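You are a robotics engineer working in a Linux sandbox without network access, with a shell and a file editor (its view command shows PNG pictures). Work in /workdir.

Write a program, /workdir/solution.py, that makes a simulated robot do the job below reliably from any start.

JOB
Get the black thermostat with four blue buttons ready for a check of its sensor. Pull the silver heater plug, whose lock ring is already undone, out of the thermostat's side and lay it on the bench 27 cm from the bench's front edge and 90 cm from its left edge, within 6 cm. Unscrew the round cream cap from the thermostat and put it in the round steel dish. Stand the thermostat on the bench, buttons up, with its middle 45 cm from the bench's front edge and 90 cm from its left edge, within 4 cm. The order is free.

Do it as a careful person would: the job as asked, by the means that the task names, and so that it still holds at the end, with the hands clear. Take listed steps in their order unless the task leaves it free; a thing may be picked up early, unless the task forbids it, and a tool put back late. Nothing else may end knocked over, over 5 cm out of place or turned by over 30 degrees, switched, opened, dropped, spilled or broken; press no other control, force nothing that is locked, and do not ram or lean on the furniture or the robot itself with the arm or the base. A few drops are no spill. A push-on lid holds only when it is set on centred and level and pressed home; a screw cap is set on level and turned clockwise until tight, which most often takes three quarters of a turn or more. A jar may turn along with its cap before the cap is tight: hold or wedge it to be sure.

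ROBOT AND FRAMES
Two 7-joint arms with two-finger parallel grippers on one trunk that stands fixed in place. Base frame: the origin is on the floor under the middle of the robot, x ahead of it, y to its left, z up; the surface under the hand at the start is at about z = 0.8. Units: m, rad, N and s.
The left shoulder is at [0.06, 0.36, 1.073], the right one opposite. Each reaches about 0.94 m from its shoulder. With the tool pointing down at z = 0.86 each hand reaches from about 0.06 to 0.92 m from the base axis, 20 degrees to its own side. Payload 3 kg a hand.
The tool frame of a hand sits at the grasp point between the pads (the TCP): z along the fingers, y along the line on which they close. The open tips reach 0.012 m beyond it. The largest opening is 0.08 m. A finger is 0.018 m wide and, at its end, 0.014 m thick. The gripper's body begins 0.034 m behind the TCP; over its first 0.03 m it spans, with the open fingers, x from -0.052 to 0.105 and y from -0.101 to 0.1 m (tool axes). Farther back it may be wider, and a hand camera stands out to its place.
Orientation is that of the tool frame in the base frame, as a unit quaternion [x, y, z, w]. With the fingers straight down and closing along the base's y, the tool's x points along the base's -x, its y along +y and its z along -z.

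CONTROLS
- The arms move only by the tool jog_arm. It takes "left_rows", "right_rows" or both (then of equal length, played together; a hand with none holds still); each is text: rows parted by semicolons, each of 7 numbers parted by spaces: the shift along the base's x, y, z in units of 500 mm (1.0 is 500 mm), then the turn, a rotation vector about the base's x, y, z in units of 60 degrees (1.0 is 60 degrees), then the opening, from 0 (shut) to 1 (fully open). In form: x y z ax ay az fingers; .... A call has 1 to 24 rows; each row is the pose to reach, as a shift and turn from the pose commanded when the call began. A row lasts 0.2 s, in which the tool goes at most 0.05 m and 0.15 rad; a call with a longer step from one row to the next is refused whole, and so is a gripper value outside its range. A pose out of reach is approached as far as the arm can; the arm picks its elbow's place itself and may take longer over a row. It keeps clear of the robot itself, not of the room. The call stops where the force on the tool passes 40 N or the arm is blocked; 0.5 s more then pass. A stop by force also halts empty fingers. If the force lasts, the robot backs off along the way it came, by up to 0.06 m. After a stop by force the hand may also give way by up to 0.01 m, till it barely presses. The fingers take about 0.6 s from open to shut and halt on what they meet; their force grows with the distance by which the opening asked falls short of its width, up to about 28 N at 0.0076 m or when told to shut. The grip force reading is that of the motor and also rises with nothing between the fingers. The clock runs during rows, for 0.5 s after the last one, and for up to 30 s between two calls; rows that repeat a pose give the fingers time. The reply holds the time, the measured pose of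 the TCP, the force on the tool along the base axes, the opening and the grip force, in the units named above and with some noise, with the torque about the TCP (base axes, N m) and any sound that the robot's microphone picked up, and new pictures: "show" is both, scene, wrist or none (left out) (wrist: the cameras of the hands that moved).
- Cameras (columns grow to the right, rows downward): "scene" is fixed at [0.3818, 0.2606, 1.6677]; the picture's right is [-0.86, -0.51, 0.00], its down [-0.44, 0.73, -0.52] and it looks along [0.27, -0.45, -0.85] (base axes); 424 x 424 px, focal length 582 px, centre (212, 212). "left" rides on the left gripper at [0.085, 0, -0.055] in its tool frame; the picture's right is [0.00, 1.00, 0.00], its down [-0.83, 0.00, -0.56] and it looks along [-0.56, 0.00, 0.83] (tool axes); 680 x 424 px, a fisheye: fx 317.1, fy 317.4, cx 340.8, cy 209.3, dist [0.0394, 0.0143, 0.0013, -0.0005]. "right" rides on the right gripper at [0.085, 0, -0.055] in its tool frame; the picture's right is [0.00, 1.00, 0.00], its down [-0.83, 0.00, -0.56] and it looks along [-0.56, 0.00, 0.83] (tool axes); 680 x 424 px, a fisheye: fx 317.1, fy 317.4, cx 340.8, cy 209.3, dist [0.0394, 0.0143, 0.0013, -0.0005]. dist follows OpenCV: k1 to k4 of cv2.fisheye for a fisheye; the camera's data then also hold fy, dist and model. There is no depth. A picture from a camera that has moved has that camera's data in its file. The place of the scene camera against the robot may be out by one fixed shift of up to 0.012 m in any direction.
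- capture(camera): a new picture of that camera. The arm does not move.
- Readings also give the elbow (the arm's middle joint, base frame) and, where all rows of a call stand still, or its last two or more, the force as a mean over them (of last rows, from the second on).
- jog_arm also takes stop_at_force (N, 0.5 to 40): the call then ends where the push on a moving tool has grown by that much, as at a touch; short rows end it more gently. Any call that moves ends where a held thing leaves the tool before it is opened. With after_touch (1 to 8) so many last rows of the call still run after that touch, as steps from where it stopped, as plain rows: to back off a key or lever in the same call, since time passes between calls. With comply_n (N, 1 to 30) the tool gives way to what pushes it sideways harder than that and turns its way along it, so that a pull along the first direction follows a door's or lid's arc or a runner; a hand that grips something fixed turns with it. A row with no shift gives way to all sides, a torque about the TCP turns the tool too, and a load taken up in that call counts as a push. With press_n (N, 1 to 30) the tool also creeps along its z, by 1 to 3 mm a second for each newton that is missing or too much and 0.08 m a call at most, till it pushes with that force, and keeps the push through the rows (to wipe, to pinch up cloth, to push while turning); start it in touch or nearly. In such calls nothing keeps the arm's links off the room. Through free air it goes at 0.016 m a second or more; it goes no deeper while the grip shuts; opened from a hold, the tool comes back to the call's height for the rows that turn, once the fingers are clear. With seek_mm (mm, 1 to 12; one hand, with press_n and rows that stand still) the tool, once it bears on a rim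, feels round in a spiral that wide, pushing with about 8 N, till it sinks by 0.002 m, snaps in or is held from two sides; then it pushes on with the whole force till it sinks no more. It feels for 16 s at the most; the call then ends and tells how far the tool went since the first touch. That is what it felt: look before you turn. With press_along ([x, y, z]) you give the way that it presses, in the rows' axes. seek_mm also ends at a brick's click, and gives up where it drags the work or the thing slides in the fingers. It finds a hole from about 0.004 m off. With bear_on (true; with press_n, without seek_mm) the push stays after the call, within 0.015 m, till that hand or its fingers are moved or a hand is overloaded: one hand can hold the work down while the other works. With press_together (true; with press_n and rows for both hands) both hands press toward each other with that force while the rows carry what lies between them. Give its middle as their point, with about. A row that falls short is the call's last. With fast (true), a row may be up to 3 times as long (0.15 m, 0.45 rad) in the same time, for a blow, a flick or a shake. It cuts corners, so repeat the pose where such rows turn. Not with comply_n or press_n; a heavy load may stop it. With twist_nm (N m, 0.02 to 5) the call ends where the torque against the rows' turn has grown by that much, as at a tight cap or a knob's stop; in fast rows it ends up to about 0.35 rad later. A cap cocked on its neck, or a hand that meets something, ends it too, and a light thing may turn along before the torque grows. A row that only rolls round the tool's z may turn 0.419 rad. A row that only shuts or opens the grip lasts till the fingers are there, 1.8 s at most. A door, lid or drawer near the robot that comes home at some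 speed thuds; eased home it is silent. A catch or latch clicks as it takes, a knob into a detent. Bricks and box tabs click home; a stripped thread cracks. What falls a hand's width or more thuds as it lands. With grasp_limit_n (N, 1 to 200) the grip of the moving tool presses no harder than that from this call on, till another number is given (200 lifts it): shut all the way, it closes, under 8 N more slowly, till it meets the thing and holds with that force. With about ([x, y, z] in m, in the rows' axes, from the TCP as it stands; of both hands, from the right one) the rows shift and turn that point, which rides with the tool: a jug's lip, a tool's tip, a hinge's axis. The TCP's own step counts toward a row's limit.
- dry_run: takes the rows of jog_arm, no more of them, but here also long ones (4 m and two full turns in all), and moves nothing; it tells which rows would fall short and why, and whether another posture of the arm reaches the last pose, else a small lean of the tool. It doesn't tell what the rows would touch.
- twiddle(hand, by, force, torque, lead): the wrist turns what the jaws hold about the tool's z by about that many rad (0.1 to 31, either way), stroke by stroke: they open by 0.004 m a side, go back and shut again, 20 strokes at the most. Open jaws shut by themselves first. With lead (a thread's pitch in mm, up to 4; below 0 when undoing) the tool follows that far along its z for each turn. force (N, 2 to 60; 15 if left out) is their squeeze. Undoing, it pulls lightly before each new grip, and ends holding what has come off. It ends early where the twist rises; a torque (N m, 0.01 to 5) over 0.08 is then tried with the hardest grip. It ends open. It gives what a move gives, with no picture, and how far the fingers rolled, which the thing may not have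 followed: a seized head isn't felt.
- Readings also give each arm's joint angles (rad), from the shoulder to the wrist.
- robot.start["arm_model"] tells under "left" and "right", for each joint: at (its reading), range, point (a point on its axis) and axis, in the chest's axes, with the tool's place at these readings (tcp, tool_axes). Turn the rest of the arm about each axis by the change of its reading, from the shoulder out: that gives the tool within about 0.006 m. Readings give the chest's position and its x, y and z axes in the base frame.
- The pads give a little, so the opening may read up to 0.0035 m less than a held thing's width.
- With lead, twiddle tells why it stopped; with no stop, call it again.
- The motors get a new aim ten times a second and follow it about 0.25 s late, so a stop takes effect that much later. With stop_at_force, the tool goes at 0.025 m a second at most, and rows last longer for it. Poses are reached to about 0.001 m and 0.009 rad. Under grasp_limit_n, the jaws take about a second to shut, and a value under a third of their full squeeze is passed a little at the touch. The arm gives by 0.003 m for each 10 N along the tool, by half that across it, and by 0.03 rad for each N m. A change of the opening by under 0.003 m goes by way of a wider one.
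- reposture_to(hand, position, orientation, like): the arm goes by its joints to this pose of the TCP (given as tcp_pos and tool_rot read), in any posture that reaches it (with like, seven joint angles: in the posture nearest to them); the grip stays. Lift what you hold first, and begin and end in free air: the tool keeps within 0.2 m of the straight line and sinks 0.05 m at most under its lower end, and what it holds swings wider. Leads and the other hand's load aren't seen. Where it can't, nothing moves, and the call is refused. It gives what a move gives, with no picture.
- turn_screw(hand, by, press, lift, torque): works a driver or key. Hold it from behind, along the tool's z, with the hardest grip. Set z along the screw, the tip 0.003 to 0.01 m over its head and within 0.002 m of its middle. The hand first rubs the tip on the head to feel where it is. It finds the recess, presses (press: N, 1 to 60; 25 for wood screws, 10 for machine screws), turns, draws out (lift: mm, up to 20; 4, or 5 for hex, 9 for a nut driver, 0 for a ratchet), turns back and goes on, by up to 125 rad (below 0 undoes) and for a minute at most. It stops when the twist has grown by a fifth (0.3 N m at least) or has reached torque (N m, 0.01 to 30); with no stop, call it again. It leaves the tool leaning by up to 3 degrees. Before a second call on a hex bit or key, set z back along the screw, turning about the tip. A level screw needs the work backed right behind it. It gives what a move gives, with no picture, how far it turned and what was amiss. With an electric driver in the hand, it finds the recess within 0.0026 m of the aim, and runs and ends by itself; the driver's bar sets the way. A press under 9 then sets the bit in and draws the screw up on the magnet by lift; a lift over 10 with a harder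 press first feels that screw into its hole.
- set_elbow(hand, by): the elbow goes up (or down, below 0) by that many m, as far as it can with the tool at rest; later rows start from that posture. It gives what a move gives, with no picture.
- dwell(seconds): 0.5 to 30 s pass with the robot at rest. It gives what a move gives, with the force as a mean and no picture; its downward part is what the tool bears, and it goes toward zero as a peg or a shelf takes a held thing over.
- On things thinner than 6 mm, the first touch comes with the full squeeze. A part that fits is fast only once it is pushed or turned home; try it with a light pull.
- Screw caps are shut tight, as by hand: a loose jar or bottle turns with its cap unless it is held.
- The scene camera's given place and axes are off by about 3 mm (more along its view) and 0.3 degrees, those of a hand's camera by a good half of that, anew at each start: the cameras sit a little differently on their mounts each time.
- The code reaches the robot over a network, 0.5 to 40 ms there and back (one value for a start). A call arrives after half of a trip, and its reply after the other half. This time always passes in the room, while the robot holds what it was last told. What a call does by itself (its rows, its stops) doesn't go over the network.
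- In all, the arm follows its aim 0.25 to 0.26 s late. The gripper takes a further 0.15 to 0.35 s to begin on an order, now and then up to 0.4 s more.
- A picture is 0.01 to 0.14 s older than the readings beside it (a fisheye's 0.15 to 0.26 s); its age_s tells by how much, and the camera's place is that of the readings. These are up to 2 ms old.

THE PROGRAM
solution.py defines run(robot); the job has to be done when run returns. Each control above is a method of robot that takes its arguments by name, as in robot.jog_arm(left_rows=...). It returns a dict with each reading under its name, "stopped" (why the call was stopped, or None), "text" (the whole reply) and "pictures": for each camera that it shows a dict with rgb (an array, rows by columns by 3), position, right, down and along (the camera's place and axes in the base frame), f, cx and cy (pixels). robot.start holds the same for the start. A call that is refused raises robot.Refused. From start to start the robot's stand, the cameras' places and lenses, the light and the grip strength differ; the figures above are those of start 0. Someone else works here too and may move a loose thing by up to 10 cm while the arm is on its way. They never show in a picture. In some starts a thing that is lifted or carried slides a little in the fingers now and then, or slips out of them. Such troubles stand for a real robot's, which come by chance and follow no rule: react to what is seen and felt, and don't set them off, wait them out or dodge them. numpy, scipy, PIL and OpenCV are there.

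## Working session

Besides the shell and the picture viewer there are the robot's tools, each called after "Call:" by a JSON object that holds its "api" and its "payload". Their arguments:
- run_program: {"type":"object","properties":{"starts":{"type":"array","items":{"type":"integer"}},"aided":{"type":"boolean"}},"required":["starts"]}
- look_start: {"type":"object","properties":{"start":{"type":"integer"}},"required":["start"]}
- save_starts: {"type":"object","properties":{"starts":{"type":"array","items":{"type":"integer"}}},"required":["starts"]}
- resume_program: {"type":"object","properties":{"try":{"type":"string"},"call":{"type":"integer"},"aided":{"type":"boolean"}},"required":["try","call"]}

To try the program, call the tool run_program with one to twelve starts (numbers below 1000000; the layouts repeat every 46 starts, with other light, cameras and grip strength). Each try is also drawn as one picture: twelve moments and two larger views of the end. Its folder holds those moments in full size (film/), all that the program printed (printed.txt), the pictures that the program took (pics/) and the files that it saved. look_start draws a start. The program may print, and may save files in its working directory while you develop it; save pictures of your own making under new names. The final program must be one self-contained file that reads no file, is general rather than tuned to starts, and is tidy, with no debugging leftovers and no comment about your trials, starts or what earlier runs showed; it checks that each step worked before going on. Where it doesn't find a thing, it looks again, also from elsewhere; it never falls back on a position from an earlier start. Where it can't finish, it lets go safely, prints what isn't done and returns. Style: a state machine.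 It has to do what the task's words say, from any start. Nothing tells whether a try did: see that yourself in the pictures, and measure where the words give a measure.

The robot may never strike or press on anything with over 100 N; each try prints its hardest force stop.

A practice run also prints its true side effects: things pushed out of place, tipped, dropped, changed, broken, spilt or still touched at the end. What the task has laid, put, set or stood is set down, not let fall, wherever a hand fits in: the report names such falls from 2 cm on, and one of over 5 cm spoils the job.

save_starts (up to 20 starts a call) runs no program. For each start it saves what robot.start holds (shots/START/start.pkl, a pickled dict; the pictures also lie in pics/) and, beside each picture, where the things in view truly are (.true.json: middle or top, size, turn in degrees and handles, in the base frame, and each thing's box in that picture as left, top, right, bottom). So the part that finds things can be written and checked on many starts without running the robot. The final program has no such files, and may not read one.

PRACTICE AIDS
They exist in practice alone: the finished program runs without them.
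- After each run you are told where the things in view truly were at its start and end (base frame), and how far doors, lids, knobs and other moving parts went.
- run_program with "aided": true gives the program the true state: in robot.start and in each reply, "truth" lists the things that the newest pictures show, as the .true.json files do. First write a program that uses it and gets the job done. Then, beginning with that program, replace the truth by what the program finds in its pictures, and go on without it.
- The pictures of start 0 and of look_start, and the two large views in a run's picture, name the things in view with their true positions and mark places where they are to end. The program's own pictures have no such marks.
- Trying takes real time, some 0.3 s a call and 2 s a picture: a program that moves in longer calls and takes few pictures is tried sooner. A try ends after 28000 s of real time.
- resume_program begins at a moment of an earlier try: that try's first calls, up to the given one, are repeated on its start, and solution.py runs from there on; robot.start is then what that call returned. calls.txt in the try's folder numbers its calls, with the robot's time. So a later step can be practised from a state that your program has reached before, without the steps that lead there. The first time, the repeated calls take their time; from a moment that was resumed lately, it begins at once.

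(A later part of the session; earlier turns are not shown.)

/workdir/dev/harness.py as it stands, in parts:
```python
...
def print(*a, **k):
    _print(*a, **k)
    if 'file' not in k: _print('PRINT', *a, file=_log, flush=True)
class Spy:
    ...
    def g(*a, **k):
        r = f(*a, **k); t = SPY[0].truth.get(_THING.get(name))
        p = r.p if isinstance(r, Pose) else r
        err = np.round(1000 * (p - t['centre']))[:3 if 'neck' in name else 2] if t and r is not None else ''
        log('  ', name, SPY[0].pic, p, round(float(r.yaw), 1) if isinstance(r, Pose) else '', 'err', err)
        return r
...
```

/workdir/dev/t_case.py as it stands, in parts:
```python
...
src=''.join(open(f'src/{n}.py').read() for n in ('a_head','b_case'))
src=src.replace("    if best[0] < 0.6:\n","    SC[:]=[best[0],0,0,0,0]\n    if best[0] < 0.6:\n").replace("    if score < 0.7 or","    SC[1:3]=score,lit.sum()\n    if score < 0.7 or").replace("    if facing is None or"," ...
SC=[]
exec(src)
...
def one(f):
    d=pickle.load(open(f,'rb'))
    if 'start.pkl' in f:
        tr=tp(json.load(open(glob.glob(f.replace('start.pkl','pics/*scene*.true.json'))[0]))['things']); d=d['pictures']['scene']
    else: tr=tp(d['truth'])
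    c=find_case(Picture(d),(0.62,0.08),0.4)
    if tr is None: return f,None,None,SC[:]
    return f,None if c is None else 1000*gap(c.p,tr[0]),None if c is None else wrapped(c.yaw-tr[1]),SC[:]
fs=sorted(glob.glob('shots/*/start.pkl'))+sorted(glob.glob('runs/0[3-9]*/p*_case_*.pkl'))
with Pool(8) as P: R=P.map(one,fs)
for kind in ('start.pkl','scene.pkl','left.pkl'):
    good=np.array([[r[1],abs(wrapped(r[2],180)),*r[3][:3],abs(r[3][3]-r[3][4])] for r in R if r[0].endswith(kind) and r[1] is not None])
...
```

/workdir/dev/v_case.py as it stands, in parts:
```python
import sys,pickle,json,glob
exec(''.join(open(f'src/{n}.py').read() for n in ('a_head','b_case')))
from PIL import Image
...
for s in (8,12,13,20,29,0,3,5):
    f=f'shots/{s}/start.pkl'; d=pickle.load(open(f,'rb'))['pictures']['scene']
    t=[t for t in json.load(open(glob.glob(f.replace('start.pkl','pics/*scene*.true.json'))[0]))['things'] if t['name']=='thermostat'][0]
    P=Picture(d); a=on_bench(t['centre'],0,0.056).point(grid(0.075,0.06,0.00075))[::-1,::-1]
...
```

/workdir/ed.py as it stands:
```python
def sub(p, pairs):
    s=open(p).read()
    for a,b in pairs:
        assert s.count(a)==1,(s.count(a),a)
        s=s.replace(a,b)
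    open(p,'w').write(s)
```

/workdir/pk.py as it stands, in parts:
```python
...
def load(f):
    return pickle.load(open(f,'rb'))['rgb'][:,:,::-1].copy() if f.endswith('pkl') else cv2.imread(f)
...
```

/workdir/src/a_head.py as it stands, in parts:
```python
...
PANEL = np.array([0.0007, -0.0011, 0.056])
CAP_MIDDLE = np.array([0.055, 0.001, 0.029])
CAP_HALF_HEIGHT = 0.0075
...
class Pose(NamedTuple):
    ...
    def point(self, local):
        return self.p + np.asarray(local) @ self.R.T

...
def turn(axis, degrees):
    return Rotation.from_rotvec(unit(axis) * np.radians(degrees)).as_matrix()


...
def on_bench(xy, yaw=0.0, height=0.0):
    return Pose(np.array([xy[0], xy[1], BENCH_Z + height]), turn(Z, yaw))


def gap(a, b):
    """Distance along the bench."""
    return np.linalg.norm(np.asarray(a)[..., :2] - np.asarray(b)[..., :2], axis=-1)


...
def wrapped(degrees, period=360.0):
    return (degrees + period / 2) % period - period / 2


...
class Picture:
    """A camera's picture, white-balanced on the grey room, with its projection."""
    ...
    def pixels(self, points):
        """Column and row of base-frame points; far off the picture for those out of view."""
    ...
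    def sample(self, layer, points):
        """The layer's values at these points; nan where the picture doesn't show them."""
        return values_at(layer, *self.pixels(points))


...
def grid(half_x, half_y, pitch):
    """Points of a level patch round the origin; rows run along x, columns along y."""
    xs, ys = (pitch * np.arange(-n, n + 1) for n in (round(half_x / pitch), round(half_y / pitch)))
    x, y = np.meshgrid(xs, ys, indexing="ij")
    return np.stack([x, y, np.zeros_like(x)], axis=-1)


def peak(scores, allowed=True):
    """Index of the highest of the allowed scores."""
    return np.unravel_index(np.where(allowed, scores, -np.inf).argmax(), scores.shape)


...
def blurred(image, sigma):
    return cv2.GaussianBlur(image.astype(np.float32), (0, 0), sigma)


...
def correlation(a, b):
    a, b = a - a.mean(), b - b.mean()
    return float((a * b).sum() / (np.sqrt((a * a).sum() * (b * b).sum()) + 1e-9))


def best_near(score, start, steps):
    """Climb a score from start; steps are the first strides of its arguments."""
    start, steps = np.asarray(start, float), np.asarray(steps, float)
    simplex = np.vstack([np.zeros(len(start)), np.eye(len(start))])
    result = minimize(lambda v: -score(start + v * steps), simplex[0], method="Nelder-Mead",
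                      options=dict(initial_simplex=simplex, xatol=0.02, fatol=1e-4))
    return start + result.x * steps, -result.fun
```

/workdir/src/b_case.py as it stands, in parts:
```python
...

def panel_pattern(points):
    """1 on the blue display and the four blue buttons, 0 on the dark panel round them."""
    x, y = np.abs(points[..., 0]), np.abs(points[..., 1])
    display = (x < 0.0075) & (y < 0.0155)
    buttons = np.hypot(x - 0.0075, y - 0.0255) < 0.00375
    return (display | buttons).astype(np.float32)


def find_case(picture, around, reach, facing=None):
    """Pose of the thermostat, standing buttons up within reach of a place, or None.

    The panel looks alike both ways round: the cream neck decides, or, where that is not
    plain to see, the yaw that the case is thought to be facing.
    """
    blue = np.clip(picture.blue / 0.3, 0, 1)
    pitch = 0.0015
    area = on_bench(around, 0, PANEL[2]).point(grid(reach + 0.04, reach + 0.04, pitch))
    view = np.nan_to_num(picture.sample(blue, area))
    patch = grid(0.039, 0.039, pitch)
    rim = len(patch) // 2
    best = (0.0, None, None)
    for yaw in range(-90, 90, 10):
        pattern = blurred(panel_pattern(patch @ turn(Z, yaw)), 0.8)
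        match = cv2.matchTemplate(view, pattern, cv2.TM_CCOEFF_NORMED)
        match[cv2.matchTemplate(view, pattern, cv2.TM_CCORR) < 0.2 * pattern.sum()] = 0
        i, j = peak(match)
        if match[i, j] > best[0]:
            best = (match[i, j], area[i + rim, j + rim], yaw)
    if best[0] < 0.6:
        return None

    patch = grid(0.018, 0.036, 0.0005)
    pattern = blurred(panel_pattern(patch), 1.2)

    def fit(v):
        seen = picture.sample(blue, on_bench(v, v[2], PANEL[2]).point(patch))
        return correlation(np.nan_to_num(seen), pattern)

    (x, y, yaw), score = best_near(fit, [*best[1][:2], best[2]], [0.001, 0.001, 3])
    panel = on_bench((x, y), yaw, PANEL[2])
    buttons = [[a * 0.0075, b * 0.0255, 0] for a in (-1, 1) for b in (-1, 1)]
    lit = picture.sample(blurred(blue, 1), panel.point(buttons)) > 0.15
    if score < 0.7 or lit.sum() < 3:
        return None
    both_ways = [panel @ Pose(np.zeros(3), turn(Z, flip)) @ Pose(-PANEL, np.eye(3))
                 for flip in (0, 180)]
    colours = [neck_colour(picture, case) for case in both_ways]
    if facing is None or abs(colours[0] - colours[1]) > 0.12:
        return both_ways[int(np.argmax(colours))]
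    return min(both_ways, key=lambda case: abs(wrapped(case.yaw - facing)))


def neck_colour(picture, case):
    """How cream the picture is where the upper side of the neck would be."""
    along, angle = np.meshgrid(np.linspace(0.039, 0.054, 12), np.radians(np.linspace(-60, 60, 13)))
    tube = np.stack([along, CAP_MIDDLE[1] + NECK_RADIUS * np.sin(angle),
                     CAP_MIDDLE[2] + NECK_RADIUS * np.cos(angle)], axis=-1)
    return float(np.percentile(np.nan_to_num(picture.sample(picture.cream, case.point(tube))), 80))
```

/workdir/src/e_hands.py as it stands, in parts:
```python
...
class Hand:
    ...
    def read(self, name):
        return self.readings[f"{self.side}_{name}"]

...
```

View /workdir/v/a.png

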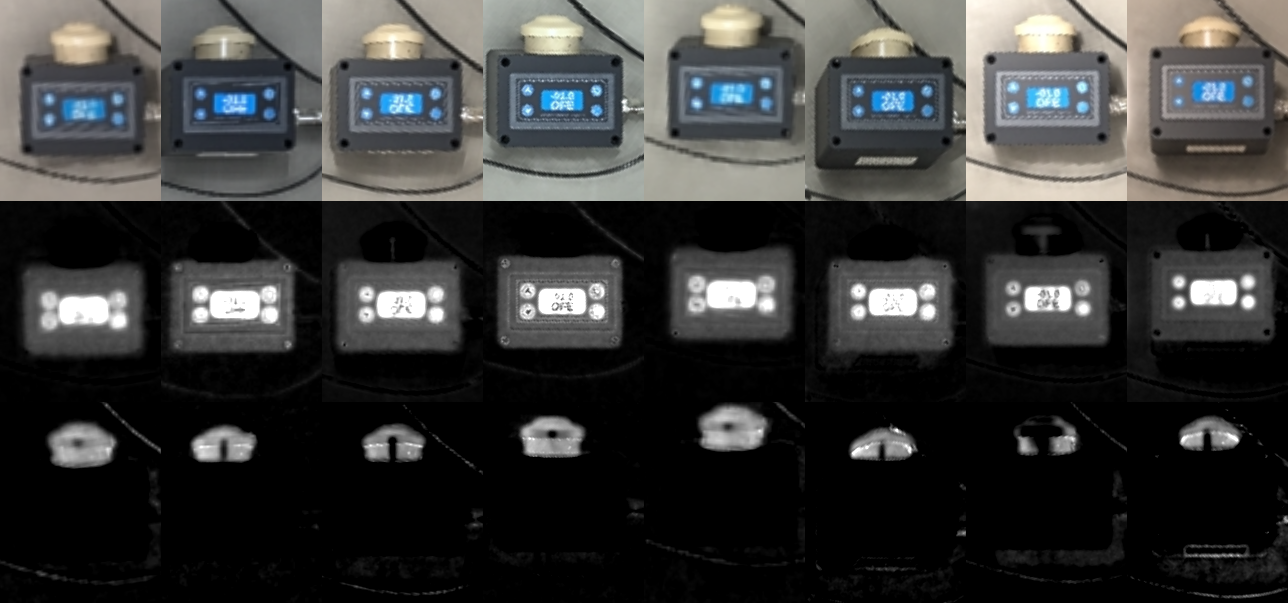

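```bash
cd /workdir && cat > dev/t_case2.py <<'EOF'
import sys,pickle,json,glob,time
src=''.join(open(f'src/{n}.py').read() for n in ('a_head','b_case'))
exec(src)
np.set_printoptions(precision=2,suppress=True,linewidth=200)
def tp(truth):
    for t in truth:
        if t['name']=='thermostat': return np.array(t['centre']),t['yaw']+90,t['tilt']
D=[]
for f in sorted(glob.glob('shots/*/start.pkl'))+sorted(glob.glob('runs/0[3-9]*/p*_case_left.pkl')):
    d=pickle.load(open(f,'rb'))
    if 'start.pkl' in f:
        tr=tp(json.load(open(glob.glob(f.replace('start.pkl','pics/*scene*.true.json'))[0]))['things']); d=d['pictures']['scene']
    else: tr=tp(d['truth'])
    if 'start13' in f and int(f.split('/p')[-1][:3])>25 or '/p011' in f and '_start1' in f: continue
    P=Picture(d); c=find_case(P,tr[0],0.03,tr[1]) or on_bench(tr[0],tr[1])
    D.append((f,P,tr,c))
patch = grid(0.018, 0.036, 0.0005)
for lo,hi,sig in eval(sys.argv[1]):
    pattern = blurred(panel_pattern(patch), sig); R=[]
    for f,P,tr,c in D:
        blue=np.clip((P.blue-lo)/(hi-lo),0,1)
        fit=lambda v: correlation(np.nan_to_num(P.sample(blue,on_bench(v,v[2],PANEL[2]).point(patch))),pattern)
        st=max(([*(c.point(PANEL)[:2]+g[:2]),c.yaw] for g in grid(0.012,0.012,0.003).reshape(-1,3)),key=fit)
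        v,s=best_near(fit,st,[0.001,0.001,3])
        R.append(('start.pkl' in f,s,abs(wrapped(v[2]-tr[1])),1000*gap(on_bench(v,v[2]).point(-PANEL),tr[0])))
    R=np.array(R); a,b=R[R[:,0]==1],R[R[:,0]==0]
    print(lo,hi,sig,'scene min',np.sort(a[:,1])[:3],'yaw',a[:,2].max().round(1),'| hand min',np.sort(b[:,1])[:3],'yaw',b[:,2].max().round(1),'err',b[:,3].mean().round(2),b[:,3].max().round(1))
if len(sys.argv)>2:
    C=np.array([(neck_colour(P,on_bench(c.p,tr[1])),neck_colour(P,on_bench(c.p,tr[1]+180)),'start.pkl' in f) for f,P,tr,c in D])
    for k in (1,0):
        c=C[C[:,2]==k]; print('neck right',np.percentile(c[:,0],[0,5,25,50,100]).round(3).tolist(),'wrong',np.percentile(c[:,1],[50,95,100]).round(3).tolist(),'diff',np.sort(c[:,0]-c[:,1])[:6].round(3).tolist())
EOF
python dev/t_case2.py "[(0,0.3,1.2),(0.1,0.4,1.2),(0.1,0.4,2.5),(0.1,0.55,2.5),(0.1,0.4,3.5),(0.05,0.45,3),(0.12,0.35,3)]" n
```

```text
0 0.3 1.2 scene min [0.66 0.66 0.69] yaw 1.0 | hand min [0.76 0.76 0.81] yaw 0.8 err 2.46 7.3
0.1 0.4 1.2 scene min [0.69 0.69 0.7 ] yaw 0.8 | hand min [0.8  0.81 0.86] yaw 0.8 err 2.45 7.3
0.1 0.4 2.5 scene min [0.73 0.73 0.74] yaw 0.7 | hand min [0.84 0.84 0.89] yaw 0.8 err 2.52 7.1
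0.1 0.55 2.5 scene min [0.72 0.73 0.73] yaw 0.6 | hand min [0.87 0.87 0.91] yaw 0.8 err 2.53 7.1
0.1 0.4 3.5 scene min [0.75 0.76 0.76] yaw 0.6 | hand min [0.86 0.86 0.9 ] yaw 0.8 err 2.55 7.1
0.05 0.45 3 scene min [0.73 0.75 0.75] yaw 0.6 | hand min [0.86 0.86 0.91] yaw 0.8 err 2.54 7.1
0.12 0.35 3 scene min [0.74 0.75 0.75] yaw 0.7 | hand min [0.83 0.84 0.88] yaw 0.8 err 2.54 7.1
neck right [0.051, 0.055, 0.063, 0.068, 0.08] wrong [0.008, 0.016, 0.021] diff [0.032, 0.04, 0.04, 0.043, 0.043, 0.048]
neck right [0.035, 0.06, 0.07, 0.074, 0.088] wrong [0.004, 0.013, 0.021] diff [0.036, 0.046, 0.049, 0.053, 0.053, 0.055]
```

```bash
cd /workdir && python - <<'EOF'
from ed import sub
sub('src/b_case.py',[
('''    """Pose of the thermostat, standing buttons up within reach of a place, or None.

    The panel looks alike both ways round: the cream neck decides, or, where that is not
    plain to see, the yaw that the case is thought to be facing.
    """
    blue = np.clip(picture.blue / 0.3, 0, 1)
''','''    """Pose of the thermostat, standing buttons up within reach of a place, or None.

    The panel looks alike both ways round: the cream neck decides, or, where that is not
    plain to see, the yaw that the case is known to be facing.
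    """
    blue = np.clip((picture.blue - 0.1) / 0.3, 0, 1)
'''),
('turn(Z, yaw)), 0.8)','turn(Z, yaw)), 1.0)'),
('< 0.2 * pattern.sum()','< 0.15 * pattern.sum()'),
('panel_pattern(patch), 1.2)','panel_pattern(patch), 3)'),
('''    if score < 0.7 or lit.sum() < 3:''','''    if score < 0.65 or lit.sum() < 3:'''),
('panel.point(buttons)) > 0.15','panel.point(buttons)) > 0.1'),
('''    if facing is None or abs(colours[0] - colours[1]) > 0.12:
        return both_ways[int(np.argmax(colours))]
    return min(''','''    if abs(colours[0] - colours[1]) > 0.028:
        return both_ways[int(np.argmax(colours))]
    if facing is None:
        return None
    return min('''),
])
s=open('dev/t_case.py').read()
s=s.replace('score < 0.7 or','score < 0.65 or').replace('"    if facing is None or","    SC[3:]=colours\\n    if facing is None or"','"    if abs(colours","    SC[3:]=colours\\n    if abs(colours"')
s=s.replace('''    c=find_case(Picture(d),(0.62,0.08),0.4)
''','''    P=Picture(d)
    if len(sys.argv)>1 and tr:
        pts=np.column_stack(P.pixels(on_bench(tr[0],tr[1],0.056).point([[a*0.03,b*0.042,0] for a,b in ((1,1),(1,-1),(-1,-1),(-1,1))]))).astype(np.int32)
        P.blue=np.ascontiguousarray(P.blue); cv2.fillPoly(P.blue,[pts],0)
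    c=find_case(P,(0.62,0.08),0.4)
''').replace("Pool(8)","Pool(2)").replace("for kind in","if len(sys.argv)>1:\n    for r in sorted(R,key=lambda r:-r[3][1]-0.01*r[3][0])[:6]: print(r[0],r[1],np.array(r[3]))\n    sys.exit()\nfor kind in").replace("glob.glob('runs/0[3-9]*/p*_case_*.pkl'))","glob.glob('runs/0[3-9]*/p*_case_*.pkl')+glob.glob('runs/038*/p00[35]_survey*.pkl')*(len(sys.argv)>1))")
open('dev/t_case.py','w').write(s)
EOF
python dev/t_case.py; python dev/t_case.py false
```

```text
start.pkl 50 min [1.55 0.02 0.79 0.74 4.   0.03] max [12.96  0.6   0.93  0.93  4.    0.08]
scene.pkl 48 min [1.76 0.01 0.82 0.76 4.   0.03] max [11.49  0.91  0.97  0.97  4.    0.07]
left.pkl 114 min [0.36 0.   0.86 0.85 4.   0.04] max [7.14 0.87 0.96 0.97 4.   0.08]
runs/038_start12/p011_grip_case_left.pkl None None [0.84 0.84 2.   0.   0.  ]
runs/038_start13/p011_grip_case_left.pkl None None [ 0.87  0.87  3.   -0.    0.02]
runs/038_start14/p152_check_case_scene.pkl None None [0.86 0.83 4.   0.06 0.03]
runs/038_start13/p088_grip_case_scene.pkl None [0.8  0.78 2.   0.   0.  ]
runs/038_start13/p168_grip_case_scene.pkl None [0.8  0.78 2.   0.   0.  ]
runs/038_start13/p024_grip_case_scene.pkl None [0.8  0.78 2.   0.   0.  ]
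runs/038_start13/p040_grip_case_scene.pkl None [0.8  0.78 2.   0.   0.  ]
runs/038_start9/p003_survey_left.pkl None [0.8  0.78 1.   0.   0.  ]
shots/13/start.pkl None [0.8  0.78 2.   0.   0.  ]
```

```bash
cd /workdir && python - <<'EOF'
from ed import sub
s=open('src/b_case.py').read()
a=s.index('def panel_pattern'); b=s.index('    both_ways = [')
s=s[:a]+'''def panel_pattern(points):
    """1 on the blue display and the four blue buttons, 0 on the dark panel round them."""
    display = (np.abs(points[..., :2]) < DISPLAY_HALF).all(axis=-1)
    buttons = gap(np.abs(points), np.abs(BUTTONS[0])) < BUTTON_RADIUS
    return (display | buttons).astype(np.float32)


def find_case(picture, around, reach, facing=None):
    """Pose of the thermostat, standing buttons up within reach of a place, or None.

    The panel looks alike both ways round: the cream neck decides, or, where that is not
    plain to see, the yaw that the case is known to be facing.
    """
    blue = np.clip((picture.blue - 0.1) / 0.3, 0, 1)
    pitch = 0.0015
    area = on_bench(around, 0, PANEL[2]).point(grid(reach + 0.04, reach + 0.04, pitch))
    view = np.nan_to_num(picture.sample(blue, area))
    lit = (blurred(view, 1) > 0.1).astype(int)
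    patch = grid(0.039, 0.039, pitch)
    rim = len(patch) // 2
    best = (0.0, None, None)
    for yaw in range(-90, 90, 10):
        pattern = blurred(panel_pattern(patch @ turn(Z, yaw)), 1)
        match = cv2.matchTemplate(view, pattern, cv2.TM_CCOEFF_NORMED)
        steps = np.rint(BUTTONS @ turn(Z, yaw).T / pitch).astype(int)[:, :2]
        buttons_lit = sum(np.roll(lit, -step, axis=(0, 1)) for step in steps)[rim:-rim, rim:-rim]
        match[buttons_lit < 3] = 0
        i, j = peak(match)
        if match[i, j] > best[0]:
            best = (match[i, j], area[i + rim, j + rim], yaw)
    if best[0] < 0.65:
        return None

    patch = grid(0.018, 0.036, 0.0005)
    pattern = blurred(panel_pattern(patch), 3)

    def fit(v):
        seen = picture.sample(blue, on_bench(v, v[2], PANEL[2]).point(patch))
        return correlation(np.nan_to_num(seen), pattern)

    (x, y, yaw), score = best_near(fit, [*best[1][:2], best[2]], [0.001, 0.001, 3])
    panel = on_bench((x, y), yaw, PANEL[2])
    if score < 0.65 or (picture.sample(blurred(blue, 1), panel.point(BUTTONS)) > 0.1).sum() < 3:
        return None
'''+s[b:]
open('src/b_case.py','w').write(s)
sub('src/a_head.py',[('CAP_MIDDLE = ','''DISPLAY_HALF = np.array([0.0075, 0.0155])
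BUTTONS = np.array([[x, y, 0] for x in (-0.0075, 0.0075) for y in (-0.0255, 0.0255)])
BUTTON_RADIUS = 0.00375
CAP_MIDDLE = ''')])
s=open('dev/t_case.py').read()
s=s.replace('best[0] < 0.6:','best[0] < 0.65:').replace('SC[1:3]=score,lit.sum()','SC[1:3]=score,(picture.sample(blurred(blue, 1), panel.point(BUTTONS)) > 0.1).sum()')
open('dev/t_case.py','w').write(s)
EOF
time python dev/t_case.py; python dev/t_case.py false
```

```text
start.pkl 50 min [1.55 0.02 0.79 0.74 4.   0.03] max [12.96  0.6   0.93  0.93  4.    0.08]
scene.pkl 48 min [1.76 0.01 0.82 0.76 4.   0.03] max [11.49  0.91  0.97  0.97  4.    0.07]
left.pkl 114 min [0.36 0.   0.86 0.85 4.   0.04] max [7.14 0.87 0.96 0.97 4.   0.08]
runs/038_start12/p011_grip_case_left.pkl None None [0. 0. 0. 0. 0.]
runs/038_start13/p011_grip_case_left.pkl None None [ 0.87  0.87  3.   -0.    0.02]
runs/038_start14/p152_check_case_scene.pkl None None [0.86 0.83 4.   0.06 0.03]
runs/038_start15/p003_survey_left.pkl None [0.72 0.77 1.   0.   0.  ]
runs/038_start12/p195_check_case_left.pkl None [0.71 0.7  1.   0.   0.  ]
runs/038_start12/p014_grip_case_left.pkl None [ 0.78  0.7   3.   -0.    0.  ]
runs/031_start0/p008_grip_case_scene.pkl None [0.74 0.67 3.   0.   0.  ]
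runs/035_start0/p008_grip_case_scene.pkl None [0.74 0.67 3.   0.   0.  ]
runs/035_start0/p100_grip_case_scene.pkl None [0.75 0.67 3.   0.   0.  ]
real	0m34.676s
user	1m3.778s
sys	0m3.144s
```

```bash
cd /workdir && cp dev/t_case.py dev/t_case3.py && python - <<'EOF'
s=open('dev/t_case3.py').read()
s=s.replace("SC=[]\n","SC=[]\nsrc=src.replace('    both_ways = [','''    m=panel.point([[x,y,0] for x in (-0.028,0.028) for y in np.linspace(-0.03,0.03,7)]); SC.extend([np.nanmedian(picture.sample(picture.light,m))/np.median(picture.light),np.nanmean(picture.sample(blue,m)),x,y])\n    both_ways = [''').replace('SC[3:]=colours','SC[3:5]=colours')\n")
s=s[:s.index('if len(sys.argv)>1:\n    for r in sorted')]+'''
G=np.array([r[3] for r in R if len(r[3])>5])
if len(sys.argv)>1: print(G[:12])
else: print(len(G),'light',np.sort(G[:,5])[-5:],'blue',np.sort(G[:,6])[-5:])
'''
open('dev/t_case3.py','w').write(s)
EOF
python dev/t_case3.py; python dev/t_case3.py false
```

```text
214 light [0.72 0.73 0.76 0.8  0.8 ] blue [0.   0.   0.01 0.01 0.02]
[[ 0.74  0.67  3.    0.    0.    0.92  0.    1.   -0.17]
 [ 0.74  0.67  3.    0.    0.    0.9   0.    1.   -0.17]
 [ 0.74  0.67  3.    0.    0.    0.9   0.    1.   -0.17]
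 [ 0.75  0.67  3.    0.    0.    0.88  0.    1.   -0.17]
 [ 0.74  0.67  3.    0.    0.    0.87  0.    1.   -0.17]
 [ 0.78  0.7   3.   -0.    0.    0.91  0.    0.85 -0.12]]
```

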